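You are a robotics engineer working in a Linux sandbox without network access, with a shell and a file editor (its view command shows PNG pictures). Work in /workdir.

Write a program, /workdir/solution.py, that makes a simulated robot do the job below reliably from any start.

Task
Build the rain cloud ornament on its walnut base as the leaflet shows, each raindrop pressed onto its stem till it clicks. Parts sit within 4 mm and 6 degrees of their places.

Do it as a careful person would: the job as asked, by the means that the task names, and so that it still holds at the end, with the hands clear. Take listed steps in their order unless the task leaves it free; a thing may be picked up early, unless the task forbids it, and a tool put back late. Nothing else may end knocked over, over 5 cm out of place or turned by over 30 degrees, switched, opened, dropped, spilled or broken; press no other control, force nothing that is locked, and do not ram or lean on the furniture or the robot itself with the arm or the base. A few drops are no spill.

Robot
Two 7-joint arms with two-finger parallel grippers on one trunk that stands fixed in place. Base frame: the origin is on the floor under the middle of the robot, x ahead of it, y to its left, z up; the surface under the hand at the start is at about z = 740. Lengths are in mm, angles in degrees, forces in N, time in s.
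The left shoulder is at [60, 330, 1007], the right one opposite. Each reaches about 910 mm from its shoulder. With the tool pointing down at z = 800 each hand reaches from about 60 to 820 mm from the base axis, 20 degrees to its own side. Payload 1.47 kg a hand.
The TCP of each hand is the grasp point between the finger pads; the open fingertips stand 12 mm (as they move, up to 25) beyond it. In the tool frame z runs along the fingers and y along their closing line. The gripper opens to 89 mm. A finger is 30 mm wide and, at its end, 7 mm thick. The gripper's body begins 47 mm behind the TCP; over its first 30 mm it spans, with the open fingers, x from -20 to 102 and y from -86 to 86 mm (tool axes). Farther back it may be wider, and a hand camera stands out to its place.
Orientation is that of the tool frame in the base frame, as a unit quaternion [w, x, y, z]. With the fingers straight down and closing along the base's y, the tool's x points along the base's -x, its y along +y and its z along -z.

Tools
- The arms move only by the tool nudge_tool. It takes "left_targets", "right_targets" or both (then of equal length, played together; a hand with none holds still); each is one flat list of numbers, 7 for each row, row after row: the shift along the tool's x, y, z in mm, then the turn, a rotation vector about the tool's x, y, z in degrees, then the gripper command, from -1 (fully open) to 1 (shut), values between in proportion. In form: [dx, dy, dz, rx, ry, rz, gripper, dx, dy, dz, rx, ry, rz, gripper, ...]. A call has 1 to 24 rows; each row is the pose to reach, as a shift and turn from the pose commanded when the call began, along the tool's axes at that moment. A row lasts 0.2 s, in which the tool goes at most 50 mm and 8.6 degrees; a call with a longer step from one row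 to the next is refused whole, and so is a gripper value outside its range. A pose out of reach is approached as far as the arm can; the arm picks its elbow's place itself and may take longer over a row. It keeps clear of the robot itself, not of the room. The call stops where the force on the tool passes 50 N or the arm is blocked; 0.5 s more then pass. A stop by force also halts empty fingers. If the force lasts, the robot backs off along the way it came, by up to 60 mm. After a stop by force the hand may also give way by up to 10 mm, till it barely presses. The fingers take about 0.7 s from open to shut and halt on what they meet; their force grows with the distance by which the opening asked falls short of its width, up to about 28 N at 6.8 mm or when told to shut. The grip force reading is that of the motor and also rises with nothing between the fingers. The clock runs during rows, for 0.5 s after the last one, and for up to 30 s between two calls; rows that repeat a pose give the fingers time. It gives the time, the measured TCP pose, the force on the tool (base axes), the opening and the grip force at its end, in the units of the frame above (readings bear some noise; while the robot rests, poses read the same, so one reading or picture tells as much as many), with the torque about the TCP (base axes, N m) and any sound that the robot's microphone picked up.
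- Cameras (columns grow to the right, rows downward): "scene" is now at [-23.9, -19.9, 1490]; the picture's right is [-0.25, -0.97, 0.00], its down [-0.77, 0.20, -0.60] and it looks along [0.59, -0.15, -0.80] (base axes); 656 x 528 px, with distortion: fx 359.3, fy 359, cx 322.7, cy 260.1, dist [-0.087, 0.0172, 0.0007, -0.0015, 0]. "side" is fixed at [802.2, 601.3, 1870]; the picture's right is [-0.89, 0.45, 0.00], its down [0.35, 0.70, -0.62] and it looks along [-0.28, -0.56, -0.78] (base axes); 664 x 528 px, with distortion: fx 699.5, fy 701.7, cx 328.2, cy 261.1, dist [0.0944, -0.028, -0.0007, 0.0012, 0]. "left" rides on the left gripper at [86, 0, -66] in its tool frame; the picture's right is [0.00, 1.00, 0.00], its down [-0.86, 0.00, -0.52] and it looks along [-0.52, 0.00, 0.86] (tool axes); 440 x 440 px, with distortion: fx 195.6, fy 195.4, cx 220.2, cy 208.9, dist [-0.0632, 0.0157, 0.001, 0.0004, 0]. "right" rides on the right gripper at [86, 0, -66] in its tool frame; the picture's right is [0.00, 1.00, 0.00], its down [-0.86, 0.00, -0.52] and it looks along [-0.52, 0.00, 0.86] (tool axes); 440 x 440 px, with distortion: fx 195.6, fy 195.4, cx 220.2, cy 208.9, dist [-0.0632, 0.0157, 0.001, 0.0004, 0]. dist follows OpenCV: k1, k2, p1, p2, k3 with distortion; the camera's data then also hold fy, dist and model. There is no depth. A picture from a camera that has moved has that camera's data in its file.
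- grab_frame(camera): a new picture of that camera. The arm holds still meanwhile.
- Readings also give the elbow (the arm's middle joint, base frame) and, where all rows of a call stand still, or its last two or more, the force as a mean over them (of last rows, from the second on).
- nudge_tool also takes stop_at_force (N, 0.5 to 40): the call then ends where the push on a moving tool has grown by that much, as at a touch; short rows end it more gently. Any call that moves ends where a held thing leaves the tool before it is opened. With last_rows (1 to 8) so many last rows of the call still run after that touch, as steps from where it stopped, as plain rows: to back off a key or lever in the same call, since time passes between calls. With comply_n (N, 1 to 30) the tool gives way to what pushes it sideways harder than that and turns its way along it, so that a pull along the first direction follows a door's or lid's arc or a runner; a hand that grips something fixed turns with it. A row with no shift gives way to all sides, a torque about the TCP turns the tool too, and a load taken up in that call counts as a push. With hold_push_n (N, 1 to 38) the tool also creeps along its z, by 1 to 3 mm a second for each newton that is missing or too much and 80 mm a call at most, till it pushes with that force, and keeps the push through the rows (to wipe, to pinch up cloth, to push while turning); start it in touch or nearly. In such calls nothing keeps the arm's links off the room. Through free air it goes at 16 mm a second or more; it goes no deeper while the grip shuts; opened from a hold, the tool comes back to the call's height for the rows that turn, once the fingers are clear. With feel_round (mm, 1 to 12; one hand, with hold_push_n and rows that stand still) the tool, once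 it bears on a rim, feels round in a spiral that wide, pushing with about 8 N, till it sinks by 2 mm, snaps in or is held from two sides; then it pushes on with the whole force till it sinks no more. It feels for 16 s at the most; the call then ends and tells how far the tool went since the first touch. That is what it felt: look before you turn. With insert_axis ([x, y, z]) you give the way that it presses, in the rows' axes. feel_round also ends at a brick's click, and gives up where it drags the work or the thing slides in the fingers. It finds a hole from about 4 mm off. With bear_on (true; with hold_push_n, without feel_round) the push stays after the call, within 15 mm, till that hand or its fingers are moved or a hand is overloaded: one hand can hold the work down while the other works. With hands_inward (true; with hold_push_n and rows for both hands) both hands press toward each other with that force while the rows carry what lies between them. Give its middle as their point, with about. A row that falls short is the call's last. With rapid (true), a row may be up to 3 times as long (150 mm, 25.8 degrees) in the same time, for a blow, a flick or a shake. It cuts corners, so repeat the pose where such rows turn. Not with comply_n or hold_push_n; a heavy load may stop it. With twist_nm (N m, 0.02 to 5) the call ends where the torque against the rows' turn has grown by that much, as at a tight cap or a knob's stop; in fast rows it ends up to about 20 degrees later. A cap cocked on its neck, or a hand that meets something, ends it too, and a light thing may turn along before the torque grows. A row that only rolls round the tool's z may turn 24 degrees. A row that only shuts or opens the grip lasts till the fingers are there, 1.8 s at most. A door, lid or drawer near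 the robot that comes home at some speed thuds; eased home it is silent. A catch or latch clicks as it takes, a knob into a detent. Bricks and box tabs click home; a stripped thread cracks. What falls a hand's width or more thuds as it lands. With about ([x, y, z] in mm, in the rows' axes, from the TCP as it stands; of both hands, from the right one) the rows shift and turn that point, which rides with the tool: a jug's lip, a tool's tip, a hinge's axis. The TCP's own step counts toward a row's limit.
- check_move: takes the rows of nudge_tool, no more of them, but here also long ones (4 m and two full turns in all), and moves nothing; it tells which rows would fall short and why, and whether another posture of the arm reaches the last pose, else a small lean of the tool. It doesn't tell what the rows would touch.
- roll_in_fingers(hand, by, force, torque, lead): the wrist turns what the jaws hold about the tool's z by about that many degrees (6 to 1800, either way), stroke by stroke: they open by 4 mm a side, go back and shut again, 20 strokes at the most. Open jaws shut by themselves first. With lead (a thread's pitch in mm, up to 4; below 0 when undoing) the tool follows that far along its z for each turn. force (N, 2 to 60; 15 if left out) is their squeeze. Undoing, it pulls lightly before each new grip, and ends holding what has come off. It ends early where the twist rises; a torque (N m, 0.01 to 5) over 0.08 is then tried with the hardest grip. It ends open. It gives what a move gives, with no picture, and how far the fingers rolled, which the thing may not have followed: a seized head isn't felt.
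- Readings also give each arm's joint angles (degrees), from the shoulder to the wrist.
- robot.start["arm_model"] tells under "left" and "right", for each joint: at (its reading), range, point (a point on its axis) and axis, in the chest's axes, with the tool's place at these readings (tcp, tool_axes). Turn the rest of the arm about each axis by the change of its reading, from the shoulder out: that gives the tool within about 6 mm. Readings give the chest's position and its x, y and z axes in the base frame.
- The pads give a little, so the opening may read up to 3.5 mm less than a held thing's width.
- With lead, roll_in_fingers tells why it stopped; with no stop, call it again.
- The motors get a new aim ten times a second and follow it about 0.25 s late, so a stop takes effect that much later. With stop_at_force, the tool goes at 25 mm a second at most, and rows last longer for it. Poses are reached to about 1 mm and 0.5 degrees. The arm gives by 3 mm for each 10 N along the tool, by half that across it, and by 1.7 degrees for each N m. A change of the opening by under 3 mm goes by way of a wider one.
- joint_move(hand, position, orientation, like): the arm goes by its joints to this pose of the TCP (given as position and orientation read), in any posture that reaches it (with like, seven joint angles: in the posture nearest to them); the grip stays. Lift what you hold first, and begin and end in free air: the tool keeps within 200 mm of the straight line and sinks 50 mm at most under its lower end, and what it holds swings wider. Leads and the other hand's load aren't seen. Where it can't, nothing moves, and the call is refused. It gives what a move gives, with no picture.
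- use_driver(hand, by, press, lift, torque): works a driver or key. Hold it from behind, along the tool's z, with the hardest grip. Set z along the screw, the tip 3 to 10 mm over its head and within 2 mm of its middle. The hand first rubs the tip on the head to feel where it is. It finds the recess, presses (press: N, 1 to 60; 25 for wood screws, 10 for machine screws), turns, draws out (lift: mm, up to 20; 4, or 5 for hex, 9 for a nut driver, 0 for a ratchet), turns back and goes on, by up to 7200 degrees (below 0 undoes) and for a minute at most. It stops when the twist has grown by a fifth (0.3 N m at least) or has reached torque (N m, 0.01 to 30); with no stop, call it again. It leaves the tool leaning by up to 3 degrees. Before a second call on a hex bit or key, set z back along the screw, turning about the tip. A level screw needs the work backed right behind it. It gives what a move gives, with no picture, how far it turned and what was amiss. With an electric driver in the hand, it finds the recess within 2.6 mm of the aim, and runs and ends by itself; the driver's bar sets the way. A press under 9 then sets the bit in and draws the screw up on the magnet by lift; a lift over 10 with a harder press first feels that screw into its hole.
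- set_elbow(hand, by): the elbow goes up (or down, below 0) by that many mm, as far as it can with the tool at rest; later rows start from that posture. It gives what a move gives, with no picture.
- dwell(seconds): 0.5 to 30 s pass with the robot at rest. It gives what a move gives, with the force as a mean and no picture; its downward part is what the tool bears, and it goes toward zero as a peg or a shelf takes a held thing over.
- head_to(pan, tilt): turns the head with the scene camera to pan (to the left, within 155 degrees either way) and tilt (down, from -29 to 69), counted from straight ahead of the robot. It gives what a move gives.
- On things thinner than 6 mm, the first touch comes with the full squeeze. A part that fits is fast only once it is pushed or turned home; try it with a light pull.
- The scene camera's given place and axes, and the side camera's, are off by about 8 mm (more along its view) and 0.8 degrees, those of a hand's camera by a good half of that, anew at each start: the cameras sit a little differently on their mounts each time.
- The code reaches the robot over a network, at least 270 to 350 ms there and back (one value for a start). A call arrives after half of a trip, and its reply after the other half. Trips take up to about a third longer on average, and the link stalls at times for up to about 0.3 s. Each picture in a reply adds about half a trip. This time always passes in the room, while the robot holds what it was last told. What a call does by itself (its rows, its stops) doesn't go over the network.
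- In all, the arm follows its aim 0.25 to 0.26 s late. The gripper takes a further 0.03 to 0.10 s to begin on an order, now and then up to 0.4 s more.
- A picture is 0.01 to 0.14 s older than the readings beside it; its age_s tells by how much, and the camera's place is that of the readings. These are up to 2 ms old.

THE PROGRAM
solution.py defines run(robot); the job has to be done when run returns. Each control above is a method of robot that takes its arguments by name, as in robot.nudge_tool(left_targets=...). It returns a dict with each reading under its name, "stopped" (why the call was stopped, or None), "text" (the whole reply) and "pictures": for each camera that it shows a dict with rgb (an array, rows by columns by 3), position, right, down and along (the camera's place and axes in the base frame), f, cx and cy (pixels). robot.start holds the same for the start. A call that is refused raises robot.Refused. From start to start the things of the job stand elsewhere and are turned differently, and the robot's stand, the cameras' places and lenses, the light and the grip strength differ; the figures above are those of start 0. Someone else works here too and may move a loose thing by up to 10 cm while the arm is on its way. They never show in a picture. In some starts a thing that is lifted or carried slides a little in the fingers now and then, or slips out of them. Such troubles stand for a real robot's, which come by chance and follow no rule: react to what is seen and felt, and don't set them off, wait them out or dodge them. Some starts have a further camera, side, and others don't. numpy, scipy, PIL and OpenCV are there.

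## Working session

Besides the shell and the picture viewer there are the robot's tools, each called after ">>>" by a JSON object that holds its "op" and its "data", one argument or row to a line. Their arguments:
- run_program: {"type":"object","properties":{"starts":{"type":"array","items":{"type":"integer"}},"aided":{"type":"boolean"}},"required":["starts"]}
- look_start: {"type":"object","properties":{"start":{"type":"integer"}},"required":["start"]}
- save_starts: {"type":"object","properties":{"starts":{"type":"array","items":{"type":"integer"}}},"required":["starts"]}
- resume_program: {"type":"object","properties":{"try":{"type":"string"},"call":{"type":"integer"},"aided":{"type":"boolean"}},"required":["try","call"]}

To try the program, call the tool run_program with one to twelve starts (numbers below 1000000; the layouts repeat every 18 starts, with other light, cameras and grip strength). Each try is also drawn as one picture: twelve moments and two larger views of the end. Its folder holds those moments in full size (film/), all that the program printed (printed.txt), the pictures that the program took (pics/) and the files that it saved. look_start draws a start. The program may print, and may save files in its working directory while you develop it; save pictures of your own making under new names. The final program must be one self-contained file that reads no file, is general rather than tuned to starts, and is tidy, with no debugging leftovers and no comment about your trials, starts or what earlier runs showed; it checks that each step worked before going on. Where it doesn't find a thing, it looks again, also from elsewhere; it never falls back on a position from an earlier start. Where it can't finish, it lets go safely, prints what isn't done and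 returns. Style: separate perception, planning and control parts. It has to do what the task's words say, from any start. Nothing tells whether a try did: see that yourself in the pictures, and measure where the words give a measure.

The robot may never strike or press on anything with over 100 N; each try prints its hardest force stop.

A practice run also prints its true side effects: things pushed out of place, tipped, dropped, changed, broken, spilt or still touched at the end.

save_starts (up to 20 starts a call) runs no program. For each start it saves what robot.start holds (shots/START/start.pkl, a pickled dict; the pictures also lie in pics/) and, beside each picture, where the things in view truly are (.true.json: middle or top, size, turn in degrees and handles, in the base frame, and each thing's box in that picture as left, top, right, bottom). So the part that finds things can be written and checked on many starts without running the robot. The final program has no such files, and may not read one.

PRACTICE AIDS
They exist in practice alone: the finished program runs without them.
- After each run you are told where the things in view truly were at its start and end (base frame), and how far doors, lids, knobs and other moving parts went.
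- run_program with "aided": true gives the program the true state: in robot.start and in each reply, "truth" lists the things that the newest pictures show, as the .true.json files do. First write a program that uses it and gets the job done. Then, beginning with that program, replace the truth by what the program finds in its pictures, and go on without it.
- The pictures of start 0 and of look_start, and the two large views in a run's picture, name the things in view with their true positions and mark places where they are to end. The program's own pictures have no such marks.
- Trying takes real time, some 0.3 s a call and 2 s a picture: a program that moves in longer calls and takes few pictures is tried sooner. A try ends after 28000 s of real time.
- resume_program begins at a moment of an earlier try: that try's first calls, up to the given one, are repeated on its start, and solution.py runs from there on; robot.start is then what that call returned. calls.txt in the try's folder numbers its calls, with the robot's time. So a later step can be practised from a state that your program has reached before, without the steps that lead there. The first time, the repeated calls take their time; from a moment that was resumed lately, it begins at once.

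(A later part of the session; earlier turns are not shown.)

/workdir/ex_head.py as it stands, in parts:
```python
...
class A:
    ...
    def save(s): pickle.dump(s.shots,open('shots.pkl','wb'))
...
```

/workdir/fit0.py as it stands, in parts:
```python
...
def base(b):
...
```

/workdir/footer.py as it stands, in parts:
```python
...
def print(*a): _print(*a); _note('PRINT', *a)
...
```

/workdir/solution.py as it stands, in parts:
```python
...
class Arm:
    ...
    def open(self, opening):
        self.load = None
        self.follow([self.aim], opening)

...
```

>>> {"op": "run_program", "data": {
  "starts": [117,118,119,120,121,122,123,124,125,126,127,128]
}}

```text
start 117: the program ran to its end; ended at 704 s after 303 calls; force stops 0; side effects: none; picture: runs/038_start117/film.png
truly, at the start (base frame, mm): walnut base middle [379.0, -283.0, 753.0], turned -168.0 degrees; brass post middle [642.0, 110.0, 832.0], turned -90.0 degrees; brass post middle [642.0, -10.0, 832.0], turned -90.0 degrees; short stem middle [598.0, 90.0, 775.0], turned -90.0 degrees; long stem middle [642.0, 70.0, 795.0], turned -90.0 degrees; short stem middle [598.0, 50.0, 775.0], turned -90.0 degrees; long stem middle [642.0, 30.0, 795.0], turned -90.0 degrees; short stem middle [598.0, 10.0, 775.0], turned -90.0 degrees; white cloud middle [655.0, -443.0, 793.0], turned -114.0 degrees; small gray cloud middle [540.0, -410.0, 779.0], turned -90.0 degrees; sun middle [540.0, -500.0, 790.0], turned -90.0 degrees; raindrop middle [519.0, 102.0, 758.0], turned 158.0 degrees; raindrop middle [314.0, 17.0, 758.0], turned 112.0 degrees; raindrop middle [603.0, -245.0, 758.0], turned -25.0 degrees; raindrop middle [351.0, -155.0, 758.0], turned -169.0 degrees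; raindrop middle [410.0, -57.0, 758.0], turned 91.0 degrees
truly, at the end (base frame, mm): walnut base middle [380.0, -283.0, 753.0], turned -167.0 degrees; brass post middle [272.0, -307.0, 835.0], turned -17.0 degrees; brass post middle [487.0, -259.0, 835.0], turned -78.0 degrees; short stem middle [450.0, -267.0, 778.0], turned -168.0 degrees; long stem middle [345.0, -290.0, 798.0], turned 43.0 degrees; short stem middle [380.0, -283.0, 778.0], turned 148.0 degrees; long stem middle [415.0, -275.0, 798.0], turned 148.0 degrees; short stem middle [309.0, -298.0, 778.0], turned 148.0 degrees; white cloud middle [380.0, -282.0, 956.0], turned -167.0 degrees; small gray cloud middle [438.0, -269.0, 1002.0], turned -167.0 degrees; sun middle [321.0, -295.0, 1013.0], turned -167.0 degrees; raindrop middle [415.0, -275.0, 857.0], turned 77.0 degrees; raindrop middle [345.0, -290.0, 857.0], turned 68.0 degrees; raindrop middle [380.0, -283.0, 817.0], turned -26.0 degrees; raindrop middle [309.0, -298.0, 817.0], turned 177.0 degrees; raindrop middle [450.0, -267.0, 817.0], turned 66.0 degrees
The ornament is built.

start 118: the program ran to its end; ended at 865 s after 359 calls; force stops 0; side effects: none; picture: runs/038_start118/film.png
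truly, at the start (base frame, mm): walnut base middle [417.0, -348.0, 753.0], turned -86.0 degrees; brass post middle [692.0, 60.0, 832.0], turned -90.0 degrees; brass post middle [692.0, -60.0, 832.0], turned -90.0 degrees; short stem middle [648.0, 40.0, 775.0], turned -90.0 degrees; long stem middle [692.0, 20.0, 795.0], turned -90.0 degrees; short stem middle [648.0, 0.0, 775.0], turned -90.0 degrees; long stem middle [692.0, -20.0, 795.0], turned -90.0 degrees; short stem middle [648.0, -40.0, 775.0], turned -90.0 degrees; white cloud middle [675.0, -339.0, 793.0], turned -89.0 degrees; small gray cloud middle [590.0, -460.0, 779.0], turned -90.0 degrees; sun middle [590.0, -550.0, 790.0], turned -90.0 degrees; raindrop middle [548.0, -125.0, 758.0], turned -175.0 degrees; raindrop middle [763.0, -176.0, 758.0], turned 64.0 degrees; raindrop middle [729.0, 86.0, 758.0], turned -38.0 degrees; raindrop middle [778.0, -36.0, 758.0], turned -52.0 degrees; raindrop middle [548.0, 18.0, 758.0], turned 106.0 degrees
truly, at the end (base frame, mm): walnut base middle [417.0, -348.0, 753.0], turned -86.0 degrees; brass post middle [425.0, -458.0, 835.0], turned -72.0 degrees; brass post middle [409.0, -238.0, 835.0], turned 19.0 degrees; short stem middle [412.0, -276.0, 778.0], turned 169.0 degrees; long stem middle [415.0, -312.0, 798.0], turned -56.0 degrees; short stem middle [418.0, -348.0, 778.0], turned 139.0 degrees; long stem middle [420.0, -384.0, 798.0], turned 139.0 degrees; short stem middle [422.0, -419.0, 778.0], turned 154.0 degrees; white cloud middle [417.0, -348.0, 956.0], turned -86.0 degrees; small gray cloud middle [413.0, -289.0, 1002.0], turned -86.0 degrees; sun middle [422.0, -408.0, 1013.0], turned -85.0 degrees; raindrop middle [412.0, -276.0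, 817.0], turned 164.0 degrees; raindrop middle [422.0, -419.0, 817.0], turned 125.0 degrees; raindrop middle [420.0, -384.0, 857.0], turned -44.0 degrees; raindrop middle [415.0, -312.0, 857.0], turned -25.0 degrees; raindrop middle [418.0, -348.0, 817.0], turned 68.0 degrees
The ornament is built.

start 119: the program ran to its end; ended at 843 s after 349 calls; force stops 0; side effects: none; picture: runs/038_start119/film.png
truly, at the start (base frame, mm): walnut base middle [538.0, -144.0, 753.0], turned -4.0 degrees; brass post middle [692.0, 110.0, 832.0], turned -90.0 degrees; brass post middle [692.0, -10.0, 832.0], turned -90.0 degrees; short stem middle [648.0, 90.0, 775.0], turned -90.0 degrees; long stem middle [692.0, 70.0, 795.0], turned -90.0 degrees; short stem middle [648.0, 50.0, 775.0], turned -90.0 degrees; long stem middle [692.0, 30.0, 795.0], turned -90.0 degrees; short stem middle [648.0, 10.0, 775.0], turned -90.0 degrees; white cloud middle [720.0, -415.0, 793.0], turned -66.0 degrees; small gray cloud middle [590.0, -410.0, 779.0], turned -90.0 degrees; sun middle [590.0, -500.0, 790.0], turned -90.0 degrees; raindrop middle [536.0, 144.0, 758.0], turned -12.0 degrees; raindrop middle [757.0, -147.0, 758.0], turned -122.0 degrees; raindrop middle [750.0, 145.0, 758.0], turned -160.0 degrees; raindrop middle [558.0, 63.0, 758.0], turned 125.0 degrees; raindrop middle [544.0, -424.0, 758.0], turned -43.0 degrees
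truly, at the end (base frame, mm): walnut base middle [539.0, -144.0, 753.0], turned -4.0 degrees; brass post middle [649.0, -152.0, 835.0], turned -65.0 degrees; brass post middle [429.0, -136.0, 835.0], turned -94.0 degrees; short stem middle [538.0, -144.0, 778.0], turned -111.0 degrees; long stem middle [502.0, -142.0, 798.0], turned -64.0 degrees; short stem middle [467.0, -139.0, 778.0], turned -94.0 degrees; long stem middle [574.0, -147.0, 798.0], turned -94.0 degrees; short stem middle [610.0, -149.0, 778.0], turned -109.0 degrees; white cloud middle [539.0, -144.0, 956.0], turned -4.0 degrees; small gray cloud middle [479.0, -140.0, 1002.0], turned -4.0 degrees; sun middle [599.0, -149.0, 1013.0], turned -4.0 degrees; raindrop middle [467.0, -139.0, 817.0], turned -13.0 degrees; raindrop middle [610.0, -149.0, 817.0], turned -150.0 degrees; raindrop middle [574.0, -147.0, 857.0], turned -90.0 degrees; raindrop middle [538.0, -144.0, 817.0], turned 133.0 degrees; raindrop middle [502.0, -142.0, 857.0], turned -55.0 degrees
raindrop at +36 mm: the raindrop is no longer where it was
The ornament is built.

start 120: the program ran to its end; ended at 704 s after 295 calls; force stops 0; side effects: none; picture: runs/038_start120/film.png
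truly, at the start (base frame, mm): walnut base middle [570.0, -326.0, 753.0], turned 179.0 degrees; brass post middle [692.0, 60.0, 832.0], turned -90.0 degrees; brass post middle [692.0, -60.0, 832.0], turned -90.0 degrees; short stem middle [648.0, 40.0, 775.0], turned -90.0 degrees; long stem middle [692.0, 20.0, 795.0], turned -90.0 degrees; short stem middle [648.0, 0.0, 775.0], turned -90.0 degrees; long stem middle [692.0, -20.0, 795.0], turned -90.0 degrees; short stem middle [648.0, -40.0, 775.0], turned -90.0 degrees; white cloud middle [676.0, -532.0, 793.0], turned -83.0 degrees; small gray cloud middle [590.0, -460.0, 779.0], turned -90.0 degrees; sun middle [590.0, -550.0, 790.0], turned -90.0 degrees; raindrop middle [456.0, -53.0, 758.0], turned -74.0 degrees; raindrop middle [549.0, -241.0, 758.0], turned -72.0 degrees; raindrop middle [596.0, -106.0, 758.0], turned 78.0 degrees; raindrop middle [683.0, -157.0, 758.0], turned 8.0 degrees; raindrop middle [534.0, -75.0, 758.0], turned -132.0 degrees
truly, at the end (base frame, mm): walnut base middle [571.0, -324.0, 753.0], turned 179.0 degrees; brass post middle [461.0, -323.0, 835.0], turned -91.0 degrees; brass post middle [680.0, -326.0, 835.0], turned -75.0 degrees; short stem middle [570.0, -325.0, 778.0], turned -121.0 degrees; long stem middle [607.0, -325.0, 798.0], turned -61.0 degrees; short stem middle [643.0, -325.0, 778.0], turned -122.0 degrees; long stem middle [534.0, -324.0, 798.0], turned -121.0 degrees; short stem middle [499.0, -324.0, 778.0], turned -150.0 degrees; white cloud middle [570.0, -325.0, 956.0], turned 179.0 degrees; small gray cloud middle [630.0, -325.0, 1002.0], turned 179.0 degrees; sun middle [511.0, -324.0, 1013.0], turned 179.0 degrees; raindrop middle [643.0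, -325.0, 817.0], turned -107.0 degrees; raindrop middle [534.0, -324.0, 857.0], turned -166.0 degrees; raindrop middle [607.0, -325.0, 857.0], turned 17.0 degrees; raindrop middle [570.0, -325.0, 817.0], turned -24.0 degrees; raindrop middle [499.0, -324.0, 817.0], turned -165.0 degrees
The ornament is built.

start 121: the program ran to its end; ended at 774 s after 326 calls; force stops 0; side effects: none; picture: runs/038_start121/film.png
truly, at the start (base frame, mm): walnut base middle [580.0, -204.0, 753.0], turned -90.0 degrees; brass post middle [642.0, 110.0, 832.0], turned -90.0 degrees; brass post middle [642.0, -10.0, 832.0], turned -90.0 degrees; short stem middle [598.0, 90.0, 775.0], turned -90.0 degrees; long stem middle [642.0, 70.0, 795.0], turned -90.0 degrees; short stem middle [598.0, 50.0, 775.0], turned -90.0 degrees; long stem middle [642.0, 30.0, 795.0], turned -90.0 degrees; short stem middle [598.0, 10.0, 775.0], turned -90.0 degrees; white cloud middle [719.0, -403.0, 793.0], turned -102.0 degrees; small gray cloud middle [540.0, -410.0, 779.0], turned -90.0 degrees; sun middle [540.0, -500.0, 790.0], turned -90.0 degrees; raindrop middle [710.0, 95.0, 758.0], turned 130.0 degrees; raindrop middle [715.0, -64.0, 758.0], turned -39.0 degrees; raindrop middle [545.0, 137.0, 758.0], turned 22.0 degrees; raindrop middle [394.0, 66.0, 758.0], turned 97.0 degrees; raindrop middle [432.0, -395.0, 758.0], turned 118.0 degrees
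truly, at the end (base frame, mm): walnut base middle [581.0, -203.0, 753.0], turned -90.0 degrees; brass post middle [581.0, -314.0, 835.0], turned -90.0 degrees; brass post middle [581.0, -93.0, 835.0], turned 60.0 degrees; short stem middle [581.0, -204.0, 778.0], turned -120.0 degrees; long stem middle [581.0, -240.0, 798.0], turned -60.0 degrees; short stem middle [581.0, -131.0, 778.0], turned -101.0 degrees; long stem middle [580.0, -167.0, 798.0], turned -134.0 degrees; short stem middle [581.0, -276.0, 778.0], turned -120.0 degrees; white cloud middle [581.0, -203.0, 956.0], turned -90.0 degrees; small gray cloud middle [582.0, -143.0, 1002.0], turned -90.0 degrees; sun middle [581.0, -263.0, 1013.0], turned -90.0 degrees; raindrop middle [580.0, -167.0, 857.0], turned -38.0 degrees; raindrop middle [581.0, -276.0, 817.0], turned -33.0 degrees; raindrop middle [581.0, -240.0, 857.0], turned 90.0 degrees; raindrop middle [581.0, -204.0, 817.0], turned 51.0 degrees; raindrop middle [581.0, -131.0, 817.0], turned 147.0 degrees
raindrop at -36 mm: the raindrop slipped out of the fingers
post at -110 mm: there is no free way for the hand
The ornament is built.

start 122: the program ran to its end; ended at 728 s after 317 calls; force stops 0; side effects: none; picture: runs/038_start122/film.png
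truly, at the start (base frame, mm): walnut base middle [570.0, -223.0, 753.0], turned -89.0 degrees; brass post middle [642.0, 60.0, 832.0], turned -90.0 degrees; brass post middle [642.0, -60.0, 832.0], turned -90.0 degrees; short stem middle [598.0, 40.0, 775.0], turned -90.0 degrees; long stem middle [642.0, 20.0, 795.0], turned -90.0 degrees; short stem middle [598.0, 0.0, 775.0], turned -90.0 degrees; long stem middle [642.0, -20.0, 795.0], turned -90.0 degrees; short stem middle [598.0, -40.0, 775.0], turned -90.0 degrees; white cloud middle [678.0, -417.0, 793.0], turned -90.0 degrees; small gray cloud middle [540.0, -460.0, 779.0], turned -90.0 degrees; sun middle [540.0, -550.0, 790.0], turned -90.0 degrees; raindrop middle [515.0, 135.0, 758.0], turned 175.0 degrees; raindrop middle [365.0, -8.0, 758.0], turned -49.0 degrees; raindrop middle [452.0, -38.0, 758.0], turned 21.0 degrees; raindrop middle [406.0, -177.0, 758.0], turned -158.0 degrees; raindrop middle [504.0, 52.0, 758.0], turned 150.0 degrees
truly, at the end (base frame, mm): walnut base middle [571.0, -222.0, 753.0], turned -89.0 degrees; brass post middle [573.0, -332.0, 835.0], turned -89.0 degrees; brass post middle [569.0, -112.0, 835.0], turned -134.0 degrees; short stem middle [571.0, -222.0, 778.0], turned -119.0 degrees; long stem middle [572.0, -258.0, 798.0], turned -119.0 degrees; short stem middle [570.0, -150.0, 778.0], turned -131.0 degrees; long stem middle [571.0, -186.0, 798.0], turned -134.0 degrees; short stem middle [572.0, -294.0, 778.0], turned -122.0 degrees; white cloud middle [570.0, -222.0, 956.0], turned -89.0 degrees; small gray cloud middle [569.0, -162.0, 1002.0], turned -89.0 degrees; sun middle [571.0, -282.0, 1013.0], turned -89.0 degrees; raindrop middle [571.0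, -186.0, 857.0], turned 118.0 degrees; raindrop middle [572.0, -294.0, 817.0], turned -103.0 degrees; raindrop middle [571.0, -222.0, 817.0], turned 5.0 degrees; raindrop middle [570.0, -150.0, 817.0], turned -163.0 degrees; raindrop middle [572.0, -258.0, 857.0], turned -105.0 degrees
raindrop at +0 mm: the raindrop slipped out of the fingers
The ornament is built.

start 123: the program ran to its end; ended at 674 s after 287 calls; force stops 0; side effects: none; picture: runs/038_start123/film.png
truly, at the start (base frame, mm): walnut base middle [584.0, -214.0, 753.0], turned -92.0 degrees; brass post middle [642.0, 110.0, 832.0], turned -90.0 degrees; brass post middle [642.0, -10.0, 832.0], turned -90.0 degrees; short stem middle [598.0, 90.0, 775.0], turned -90.0 degrees; long stem middle [642.0, 70.0, 795.0], turned -90.0 degrees; short stem middle [598.0, 50.0, 775.0], turned -90.0 degrees; long stem middle [642.0, 30.0, 795.0], turned -90.0 degrees; short stem middle [598.0, 10.0, 775.0], turned -90.0 degrees; white cloud middle [765.0, -406.0, 793.0], turned -78.0 degrees; small gray cloud middle [540.0, -410.0, 779.0], turned -90.0 degrees; sun middle [540.0, -500.0, 790.0], turned -90.0 degrees; raindrop middle [354.0, -176.0, 758.0], turned -152.0 degrees; raindrop middle [450.0, 89.0, 758.0], turned 29.0 degrees; raindrop middle [483.0, -118.0, 758.0], turned 174.0 degrees; raindrop middle [450.0, -348.0, 758.0], turned -29.0 degrees; raindrop middle [462.0, -6.0, 758.0], turned 157.0 degrees
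truly, at the end (base frame, mm): walnut base middle [584.0, -214.0, 753.0], turned -92.0 degrees; brass post middle [580.0, -324.0, 835.0], turned -92.0 degrees; brass post middle [587.0, -104.0, 835.0], turned -77.0 degrees; short stem middle [584.0, -214.0, 778.0], turned -122.0 degrees; long stem middle [583.0, -250.0, 798.0], turned -62.0 degrees; short stem middle [587.0, -142.0, 778.0], turned -106.0 degrees; long stem middle [585.0, -178.0, 798.0], turned -137.0 degrees; short stem middle [581.0, -286.0, 778.0], turned -122.0 degrees; white cloud middle [584.0, -213.0, 956.0], turned -92.0 degrees; small gray cloud middle [586.0, -154.0, 1002.0], turned -92.0 degrees; sun middle [582.0, -274.0, 1013.0], turned -92.0 degrees; raindrop middle [583.0, -250.0, 857.0], turned -147.0 degrees; raindrop middle [584.0, -214.0, 817.0], turned -4.0 degrees; raindrop middle [581.0, -286.0, 817.0], turned 160.0 degrees; raindrop middle [585.0, -178.0, 857.0], turned -19.0 degrees; raindrop middle [587.0, -142.0, 817.0], turned 135.0 degrees
The ornament is built.

start 124: the program ran to its end; ended at 709 s after 289 calls; force stops 0; side effects: none; picture: runs/038_start124/film.png
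truly, at the start (base frame, mm): walnut base middle [614.0, -302.0, 753.0], turned 90.0 degrees; brass post middle [642.0, 110.0, 832.0], turned -90.0 degrees; brass post middle [642.0, -10.0, 832.0], turned -90.0 degrees; short stem middle [598.0, 90.0, 775.0], turned -90.0 degrees; long stem middle [642.0, 70.0, 795.0], turned -90.0 degrees; short stem middle [598.0, 50.0, 775.0], turned -90.0 degrees; long stem middle [642.0, 30.0, 795.0], turned -90.0 degrees; short stem middle [598.0, 10.0, 775.0], turned -90.0 degrees; white cloud middle [700.0, -401.0, 793.0], turned -87.0 degrees; small gray cloud middle [540.0, -410.0, 779.0], turned -90.0 degrees; sun middle [540.0, -500.0, 790.0], turned -90.0 degrees; raindrop middle [452.0, -38.0, 758.0], turned 117.0 degrees; raindrop middle [585.0, -69.0, 758.0], turned -170.0 degrees; raindrop middle [426.0, -102.0, 758.0], turned -81.0 degrees; raindrop middle [506.0, 175.0, 758.0], turned -95.0 degrees; raindrop middle [469.0, -189.0, 758.0], turned -13.0 degrees
truly, at the end (base frame, mm): walnut base middle [614.0, -301.0, 753.0], turned 90.0 degrees; brass post middle [614.0, -192.0, 835.0], turned -120.0 degrees; brass post middle [615.0, -411.0, 835.0], turned -105.0 degrees; short stem middle [615.0, -301.0, 778.0], turned -120.0 degrees; long stem middle [615.0, -265.0, 798.0], turned -60.0 degrees; short stem middle [615.0, -373.0, 778.0], turned -135.0 degrees; long stem middle [615.0, -337.0, 798.0], turned -135.0 degrees; short stem middle [615.0, -229.0, 778.0], turned -120.0 degrees; white cloud middle [615.0, -301.0, 956.0], turned 90.0 degrees; small gray cloud middle [615.0, -361.0, 1002.0], turned 90.0 degrees; sun middle [615.0, -241.0, 1013.0], turned 90.0 degrees; raindrop middle [615.0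, -373.0, 817.0], turned 85.0 degrees; raindrop middle [615.0, -337.0, 857.0], turned -172.0 degrees; raindrop middle [615.0, -229.0, 817.0], turned -114.0 degrees; raindrop middle [615.0, -265.0, 857.0], turned -152.0 degrees; raindrop middle [615.0, -301.0, 817.0], turned -31.0 degrees
The ornament is built.

start 125: the program ran to its end; ended at 723 s after 310 calls; force stops 0; side effects: none; picture: runs/038_start125/film.png
truly, at the start (base frame, mm): walnut base middle [577.0, -184.0, 753.0], turned -76.0 degrees; brass post middle [642.0, 110.0, 832.0], turned -90.0 degrees; brass post middle [642.0, -10.0, 832.0], turned -90.0 degrees; short stem middle [598.0, 90.0, 775.0], turned -90.0 degrees; long stem middle [642.0, 70.0, 795.0], turned -90.0 degrees; short stem middle [598.0, 50.0, 775.0], turned -90.0 degrees; long stem middle [642.0, 30.0, 795.0], turned -90.0 degrees; short stem middle [598.0, 10.0, 775.0], turned -90.0 degrees; white cloud middle [754.0, -419.0, 793.0], turned -103.0 degrees; small gray cloud middle [540.0, -410.0, 779.0], turned -90.0 degrees; sun middle [540.0, -500.0, 790.0], turned -90.0 degrees; raindrop middle [686.0, -52.0, 758.0], turned -3.0 degrees; raindrop middle [434.0, 121.0, 758.0], turned 82.0 degrees; raindrop middle [425.0, 20.0, 758.0], turned 65.0 degrees; raindrop middle [369.0, -86.0, 758.0], turned 85.0 degrees; raindrop middle [699.0, 71.0, 758.0], turned -121.0 degrees
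truly, at the end (base frame, mm): walnut base middle [578.0, -183.0, 753.0], turned -76.0 degrees; brass post middle [605.0, -290.0, 835.0], turned -76.0 degrees; brass post middle [551.0, -76.0, 835.0], turned -121.0 degrees; short stem middle [578.0, -183.0, 778.0], turned -105.0 degrees; long stem middle [586.0, -217.0, 798.0], turned -46.0 degrees; short stem middle [560.0, -113.0, 778.0], turned -106.0 degrees; long stem middle [569.0, -148.0, 798.0], turned -121.0 degrees; short stem middle [595.0, -253.0, 778.0], turned -121.0 degrees; white cloud middle [579.0, -183.0, 956.0], turned -76.0 degrees; small gray cloud middle [564.0, -125.0, 1002.0], turned -76.0 degrees; sun middle [593.0, -241.0, 1013.0], turned -76.0 degrees; raindrop middle [569.0, -148.0, 857.0], turned -17.0 degrees; raindrop middle [578.0, -183.0, 817.0], turned 36.0 degrees; raindrop middle [560.0, -113.0, 817.0], turned 44.0 degrees; raindrop middle [595.0, -253.0, 817.0], turned 68.0 degrees; raindrop middle [586.0, -217.0, 857.0], turned -92.0 degrees
The ornament is built.

start 126: the program ran to its end; ended at 760 s after 318 calls; force stops 0; side effects: none; picture: runs/038_start126/film.png
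truly, at the start (base frame, mm): walnut base middle [422.0, -240.0, 753.0], turned -168.0 degrees; brass post middle [642.0, 110.0, 832.0], turned -90.0 degrees; brass post middle [642.0, -10.0, 832.0], turned -90.0 degrees; short stem middle [598.0, 90.0, 775.0], turned -90.0 degrees; long stem middle [642.0, 70.0, 795.0], turned -90.0 degrees; short stem middle [598.0, 50.0, 775.0], turned -90.0 degrees; long stem middle [642.0, 30.0, 795.0], turned -90.0 degrees; short stem middle [598.0, 10.0, 775.0], turned -90.0 degrees; white cloud middle [707.0, -408.0, 793.0], turned -86.0 degrees; small gray cloud middle [540.0, -410.0, 779.0], turned -90.0 degrees; sun middle [540.0, -500.0, 790.0], turned -90.0 degrees; raindrop middle [605.0, -239.0, 758.0], turned -68.0 degrees; raindrop middle [466.0, 200.0, 758.0], turned -175.0 degrees; raindrop middle [630.0, -181.0, 758.0], turned 31.0 degrees; raindrop middle [494.0, 98.0, 758.0], turned -146.0 degrees; raindrop middle [503.0, -86.0, 758.0], turned 9.0 degrees
truly, at the end (base frame, mm): walnut base middle [422.0, -240.0, 753.0], turned -168.0 degrees; brass post middle [314.0, -263.0, 835.0], turned -18.0 degrees; brass post middle [529.0, -217.0, 835.0], turned -78.0 degrees; short stem middle [492.0, -225.0, 778.0], turned -137.0 degrees; long stem middle [387.0, -248.0, 798.0], turned 41.0 degrees; short stem middle [422.0, -240.0, 778.0], turned 162.0 degrees; long stem middle [457.0, -233.0, 798.0], turned -123.0 degrees; short stem middle [351.0, -255.0, 778.0], turned 162.0 degrees; white cloud middle [421.0, -240.0, 956.0], turned -168.0 degrees; small gray cloud middle [480.0, -227.0, 1002.0], turned -168.0 degrees; sun middle [363.0, -252.0, 1013.0], turned -168.0 degrees; raindrop middle [387.0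, -248.0, 857.0], turned 90.0 degrees; raindrop middle [457.0, -233.0, 857.0], turned 126.0 degrees; raindrop middle [492.0, -225.0, 817.0], turned 27.0 degrees; raindrop middle [351.0, -255.0, 817.0], turned 83.0 degrees; raindrop middle [422.0, -240.0, 817.0], turned -10.0 degrees
raindrop at +72 mm: the raindrop slipped out of the fingers
The ornament is built.

start 127: the program ran to its end; ended at 701 s after 294 calls; force stops 0; side effects: none; picture: runs/038_start127/film.png
truly, at the start (base frame, mm): walnut base middle [585.0, -260.0, 753.0], turned -90.0 degrees; brass post middle [642.0, 60.0, 832.0], turned -90.0 degrees; brass post middle [642.0, -60.0, 832.0], turned -90.0 degrees; short stem middle [598.0, 40.0, 775.0], turned -90.0 degrees; long stem middle [642.0, 20.0, 795.0], turned -90.0 degrees; short stem middle [598.0, 0.0, 775.0], turned -90.0 degrees; long stem middle [642.0, -20.0, 795.0], turned -90.0 degrees; short stem middle [598.0, -40.0, 775.0], turned -90.0 degrees; white cloud middle [671.0, -351.0, 793.0], turned -86.0 degrees; small gray cloud middle [540.0, -460.0, 779.0], turned -90.0 degrees; sun middle [540.0, -550.0, 790.0], turned -90.0 degrees; raindrop middle [382.0, -30.0, 758.0], turned 172.0 degrees; raindrop middle [515.0, -77.0, 758.0], turned 115.0 degrees; raindrop middle [380.0, -278.0, 758.0], turned -170.0 degrees; raindrop middle [707.0, -13.0, 758.0], turned -55.0 degrees; raindrop middle [699.0, -179.0, 758.0], turned 164.0 degrees
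truly, at the end (base frame, mm): walnut base middle [586.0, -259.0, 753.0], turned -90.0 degrees; brass post middle [587.0, -369.0, 835.0], turned -90.0 degrees; brass post middle [586.0, -149.0, 835.0], turned 75.0 degrees; short stem middle [586.0, -259.0, 778.0], turned -121.0 degrees; long stem middle [586.0, -295.0, 798.0], turned -120.0 degrees; short stem middle [586.0, -187.0, 778.0], turned -105.0 degrees; long stem middle [587.0, -223.0, 798.0], turned -120.0 degrees; short stem middle [587.0, -331.0, 778.0], turned -120.0 degrees; white cloud middle [587.0, -259.0, 956.0], turned -90.0 degrees; small gray cloud middle [587.0, -199.0, 1002.0], turned -90.0 degrees; sun middle [586.0, -319.0, 1013.0], turned -90.0 degrees; raindrop middle [586.0, -187.0, 817.0], turned 134.0 degrees; raindrop middle [586.0, -259.0, 817.0], turned 84.0 degrees; raindrop middle [587.0, -223.0, 857.0], turned -119.0 degrees; raindrop middle [586.0, -295.0, 857.0], turned -147.0 degrees; raindrop middle [587.0, -331.0, 817.0], turned -155.0 degrees
The ornament is built.

start 128: the program ran to its end; ended at 771 s after 316 calls; force stops 0; side effects: none; picture: runs/038_start128/film.png
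truly, at the start (base frame, mm): walnut base middle [581.0, -189.0, 753.0], turned -92.0 degrees; brass post middle [642.0, 110.0, 832.0], turned -90.0 degrees; brass post middle [642.0, -10.0, 832.0], turned -90.0 degrees; short stem middle [598.0, 90.0, 775.0], turned -90.0 degrees; long stem middle [642.0, 70.0, 795.0], turned -90.0 degrees; short stem middle [598.0, 50.0, 775.0], turned -90.0 degrees; long stem middle [642.0, 30.0, 795.0], turned -90.0 degrees; short stem middle [598.0, 10.0, 775.0], turned -90.0 degrees; white cloud middle [721.0, -431.0, 793.0], turned -95.0 degrees; small gray cloud middle [540.0, -410.0, 779.0], turned -90.0 degrees; sun middle [540.0, -500.0, 790.0], turned -90.0 degrees; raindrop middle [680.0, -74.0, 758.0], turned 48.0 degrees; raindrop middle [525.0, 88.0, 758.0], turned -23.0 degrees; raindrop middle [363.0, -98.0, 758.0], turned -77.0 degrees; raindrop middle [424.0, -130.0, 758.0], turned -19.0 degrees; raindrop middle [397.0, -320.0, 758.0], turned 35.0 degrees
truly, at the end (base frame, mm): walnut base middle [581.0, -192.0, 753.0], turned -92.0 degrees; brass post middle [577.0, -301.0, 835.0], turned -93.0 degrees; brass post middle [586.0, -82.0, 835.0], turned -137.0 degrees; short stem middle [581.0, -192.0, 778.0], turned -122.0 degrees; long stem middle [580.0, -227.0, 798.0], turned -62.0 degrees; short stem middle [584.0, -119.0, 778.0], turned -107.0 degrees; long stem middle [583.0, -156.0, 798.0], turned -137.0 degrees; short stem middle [578.0, -264.0, 778.0], turned -123.0 degrees; white cloud middle [581.0, -191.0, 956.0], turned -92.0 degrees; small gray cloud middle [583.0, -131.0, 1002.0], turned -92.0 degrees; sun middle [579.0, -251.0, 1013.0], turned -93.0 degrees; raindrop middle [583.0,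 -156.0, 857.0], turned 43.0 degrees; raindrop middle [581.0, -192.0, 817.0], turned -56.0 degrees; raindrop middle [584.0, -119.0, 817.0], turned -116.0 degrees; raindrop middle [580.0, -227.0, 857.0], turned -88.0 degrees; raindrop middle [578.0, -264.0, 817.0], turned 66.0 degrees
raindrop at -72 mm: the raindrop is no longer where it was
The ornament is built.
```

```bash
cd /workdir && ls runs/038_start117 && head -5 runs/038_start117/calls.txt && ls runs/038_start117/film | head -30; grep -n -i "click" solution.py
```

```text
calls.txt
film
film.png
pics
printed.txt
solution.py
1 1.1 s nudge_tool
2 2.3 s nudge_tool
3 6.0 s joint_move
4 9.9 s joint_move
5 10.2 s grab_frame
00_0s.png
01_22s.png
02_64s.png
03_101s.png
04_130s.png
05_166s.png
06_222s.png
07_281s.png
08_349s.png
09_434s.png
10_569s.png
11_704s.png
1675:class NoClick(Setback):
1676:    """A raindrop went right down on its stem without a click."""
1873:        except (Hollow, NoClick) as trouble:
1876:                mend = self.turn_over if isinstance(trouble, NoClick) else self.feel_for
2072:            raise NoClick("the raindrop didn't click")
2124:        """Lays a stem down, to be put back the other way up: a raindrop clicks on only one of its ends."""
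```

View /workdir/runs/038_start121/film.png

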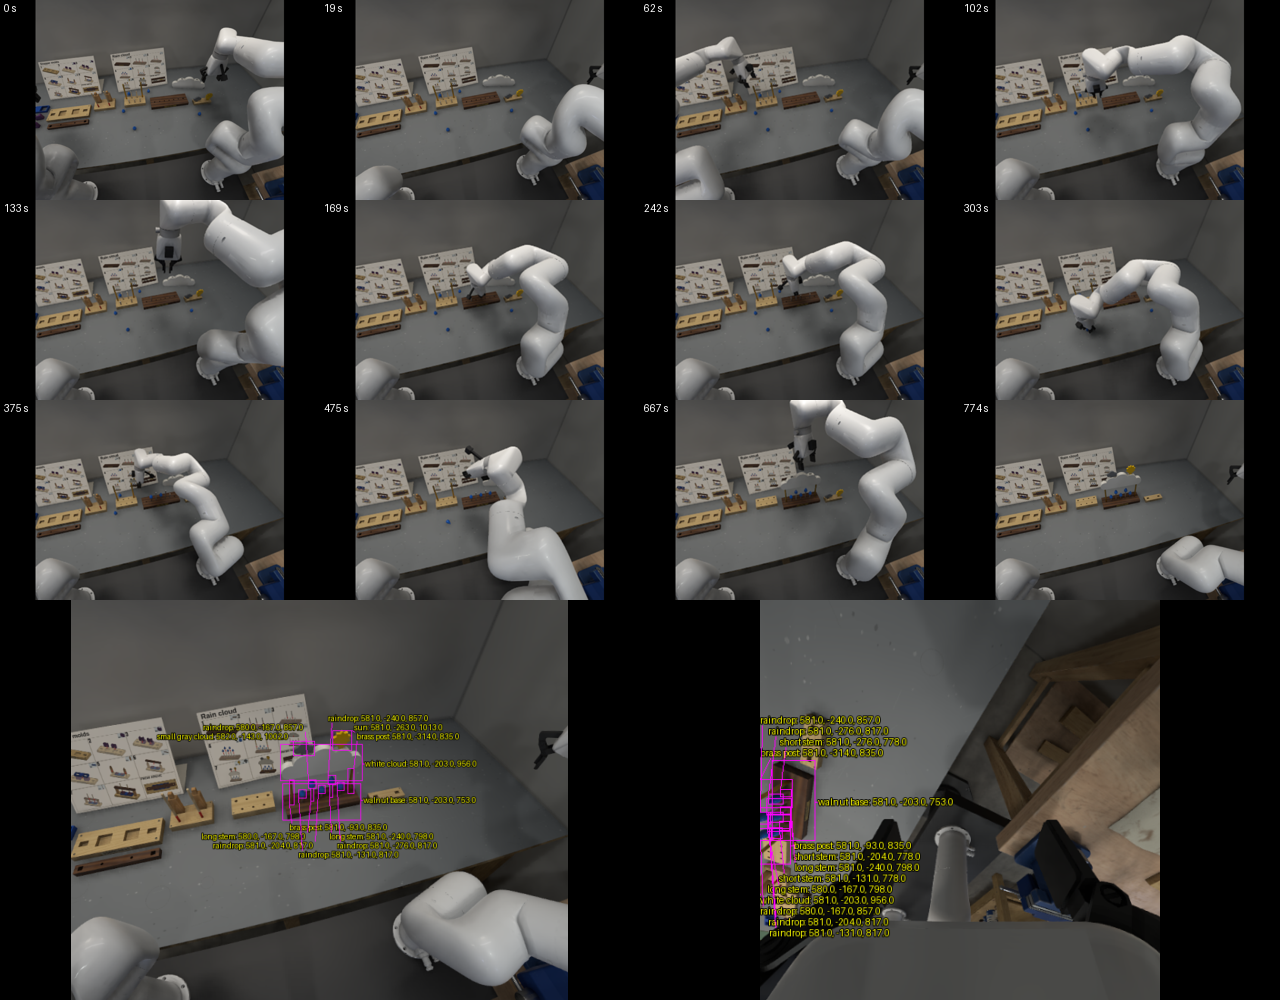

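```bash
cd /workdir && cat > /tmp/chk.py <<'EOF'
import numpy as np
# base(x,y,turn); posts; short/long stems; cloud, gray, sun (x,y,z,turn); drops
D={
117:((380,-283,-167),[(272,-307,835),(487,-259,835),(450,-267,778),(345,-290,798),(380,-283,778),(415,-275,798),(309,-298,778),(415,-275,857),(345,-290,857),(380,-283,817),(309,-298,817),(450,-267,817)],[(380,-282,956,-167),(438,-269,1002,-167),(321,-295,1013,-167)]),
118:((417,-348,-86),[(425,-458,835),(409,-238,835),(412,-276,778),(415,-312,798),(418,-348,778),(420,-384,798),(422,-419,778),(412,-276,817),(422,-419,817),(420,-384,857),(415,-312,857),(418,-348,817)],[(417,-348,956,-86),(413,-289,1002,-86),(422,-408,1013,-85)]),
119:((539,-144,-4),[(649,-152,835),(429,-136,835),(538,-144,778),(502,-142,798),(467,-139,778),(574,-147,798),(610,-149,778),(467,-139,817),(610,-149,817),(574,-147,857),(538,-144,817),(502,-142,857)],[(539,-144,956,-4),(479,-140,1002,-4),(599,-149,1013,-4)]),
120:((571,-324,179),[(461,-323,835),(680,-326,835),(570,-325,778),(607,-325,798),(643,-325,778),(534,-324,798),(499,-324,778),(643,-325,817),(534,-324,857),(607,-325,857),(570,-325,817),(499,-324,817)],[(570,-325,956,179),(630,-325,1002,179),(511,-324,1013,179)]),
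121:((581,-203,-90),[(581,-314,835),(581,-93,835),(581,-204,778),(581,-240,798),(581,-131,778),(580,-167,798),(581,-276,778),(580,-167,857),(581,-276,817),(581,-240,857),(581,-204,817),(581,-131,817)],[(581,-203,956,-90),(582,-143,1002,-90),(581,-263,1013,-90)]),
122:((571,-222,-89),[(573,-332,835),(569,-112,835),(571,-222,778),(572,-258,798),(570,-150,778),(571,-186,798),(572,-294,778),(571,-186,857),(572,-294,817),(571,-222,817),(570,-150,817),(572,-258,857)],[(570,-222,956,-89),(569,-162,1002,-89),(571,-282,1013,-89)]),
123:((584,-214,-92),[(580,-324,835),(587,-104,835),(584,-214,778),(583,-250,798),(587,-142,778),(585,-178,798),(581,-286,778),(583,-250,857),(584,-214,817),(581,-286,817),(585,-178,857),(587,-142,817)],[(584,-213,956,-92),(586,-154,1002,-92),(582,-274,1013,-92)]),
124:((614,-301,90),[(614,-192,835),(615,-411,835),(615,-301,778),(615,-265,798),(615,-373,778),(615,-337,798),(615,-229,778),(615,-373,817),(615,-337,857),(615,-229,817),(615,-265,857),(615,-301,817)],[(615,-301,956,90),(615,-361,1002,90),(615,-241,1013,90)]),
125:((578,-183,-76),[(605,-290,835),(551,-76,835),(578,-183,778),(586,-217,798),(560,-113,778),(569,-148,798),(595,-253,778),(569,-148,857),(578,-183,817),(560,-113,817),(595,-253,817),(586,-217,857)],[(579,-183,956,-76),(564,-125,1002,-76),(593,-241,1013,-76)]),
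126:((422,-240,-168),[(314,-263,835),(529,-217,835),(492,-225,778),(387,-248,798),(422,-240,778),(457,-233,798),(351,-255,778),(387,-248,857),(457,-233,857),(492,-225,817),(351,-255,817),(422,-240,817)],[(421,-240,956,-168),(480,-227,1002,-168),(363,-252,1013,-168)]),
127:((586,-259,-90),[(587,-369,835),(586,-149,835),(586,-259,778),(586,-295,798),(586,-187,778),(587,-223,798),(587,-331,778),(586,-187,817),(586,-259,817),(587,-223,857),(586,-295,857),(587,-331,817)],[(587,-259,956,-90),(587,-199,1002,-90),(586,-319,1013,-90)]),
128:((581,-192,-92),[(577,-301,835),(586,-82,835),(581,-192,778),(580,-227,798),(584,-119,778),(583,-156,798),(578,-264,778),(583,-156,857),(581,-192,817),(584,-119,817),(580,-227,857),(578,-264,817)],[(581,-191,956,-92),(583,-131,1002,-92),(579,-251,1013,-93)]),
}
W=[(x,835) for x in(-110,110)]+[(x,z) for x in(-72,0,72) for z in(778,817)]+[(x,z) for x in(-36,36) for z in(798,857)]
for s,(b,rods,pl) in D.items():
    a=np.radians(b[2]);u=np.array([np.cos(a),np.sin(a)])
    P=lambda x,z:np.r_[np.array(b[:2])+x*u,z]
    e=[min(np.linalg.norm(P(*w)-r) for r in rods) for w in W]
    f=[np.linalg.norm(P(*w)-p[:3]) for w,p in zip([(0,956),(-60,1002),(60,1013)],pl)]
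    t=[abs(p[3]-b[2]) for p in pl]
    print(s,'worst rod/drop %.1f mm, plates %.1f mm, turn %d deg'%(max(e),max(f),max(t)))
EOF
python /tmp/chk.py
python - <<'EOF'
import glob
from PIL import Image, ImageDraw
ims=[]
for s in range(117,129):
    f=sorted(glob.glob(f'/workdir/runs/038_start{s}/film/*.png'))[-1]
    im=Image.open(f).convert('RGB'); w,h=im.size
    im=im.crop((int(w*.25),int(h*.18),int(w*.80),int(h*.66))).resize((480,336),Image.LANCZOS)
    ImageDraw.Draw(im).text((4,4),str(s),fill='yellow'); ims.append(im)
M=Image.new('RGB',(480*3,336*4))
for i,im in enumerate(ims): M.paste(im,(i%3*480,i//3*336))
M.save('/tmp/ends.png')
EOF
cmp solution.py runs/038_start128/solution.py && echo same; grep -n -E "open\(|pickle|truth|imwrite|\.save\(|^import|^from" solution.py | grep -v "arm.open\|def open\|self.open"; sed -n 2050,2080p solution.py
```

```text
117 worst rod/drop 1.5 mm, plates 1.6 mm, turn 0 deg
118 worst rod/drop 1.0 mm, plates 0.9 mm, turn 1 deg
119 worst rod/drop 1.2 mm, plates 0.8 mm, turn 0 deg
120 worst rod/drop 1.4 mm, plates 1.4 mm, turn 0 deg
121 worst rod/drop 1.0 mm, plates 1.0 mm, turn 0 deg
122 worst rod/drop 0.6 mm, plates 1.0 mm, turn 0 deg
123 worst rod/drop 0.8 mm, plates 1.0 mm, turn 0 deg
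124 worst rod/drop 1.0 mm, plates 1.0 mm, turn 0 deg
125 worst rod/drop 1.2 mm, plates 1.0 mm, turn 0 deg
126 worst rod/drop 0.6 mm, plates 1.0 mm, turn 0 deg
127 worst rod/drop 1.0 mm, plates 1.0 mm, turn 0 deg
128 worst rod/drop 1.2 mm, plates 1.0 mm, turn 1 deg
same
7:import collections
8:import contextlib
9:import functools
10:import itertools
12:import cv2
13:import numpy as np
14:from scipy import ndimage
15:from scipy.spatial import cKDTree
16:from scipy.spatial.transform import Rotation
    def insert(self, arm, line_up, depth):
        """Lowers the held part again and again around its seat till it sinks in.

        line_up gives the tool's pose with the part home; it is asked anew each time, as a miss may drag the base.
        """
        part, foot = arm.load.part, arm.load.grip[:3, 3]
        search, rim = SeatSearch([1.0, RUB] if part.kind in BASE_HOLES else [1.7, 1.7]), depth
        arm.sounds = ""
        for peck in range(PECKS):
            place = line_up()
            axes = frame(yaw=tool_yaw(place))[:3, :2]
            if peck == (0 if part.lying_rod else 1) and part.kind != "raindrop":
                rim = self.feel_rim(arm, place, depth)
            home = shifted(place, axes @ search.best())
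            rim = max(rim, self.peck(arm, home, rim))  # a part that has slid down in the fingers touches earlier
            if "snap" in arm.sounds or arm.above(place) < rim - 6:
                break
            search.missed((carry(arm.pose, foot) - carry(place, foot)) @ axes)
            arm.rise(depth + HOVER[part.kind] - arm.above(place), step=10.0)
        else:
            raise Setback(f"the {part.kind} didn't go in")
        if part.kind == "raindrop" and "snap" not in arm.sounds:
            raise NoClick("the raindrop didn't click")

    def peck(self, arm, home, rim):
        """Pushes the held part toward home once; gives how far over it the part first bore on something."""
        kind = arm.load.part.kind
        arm.move(raised(home, arm.above(home)))
        if kind in LIGHT_HOLD:
            arm.shut()
        arm.move(raised(home, rim + 3), force=5)
```

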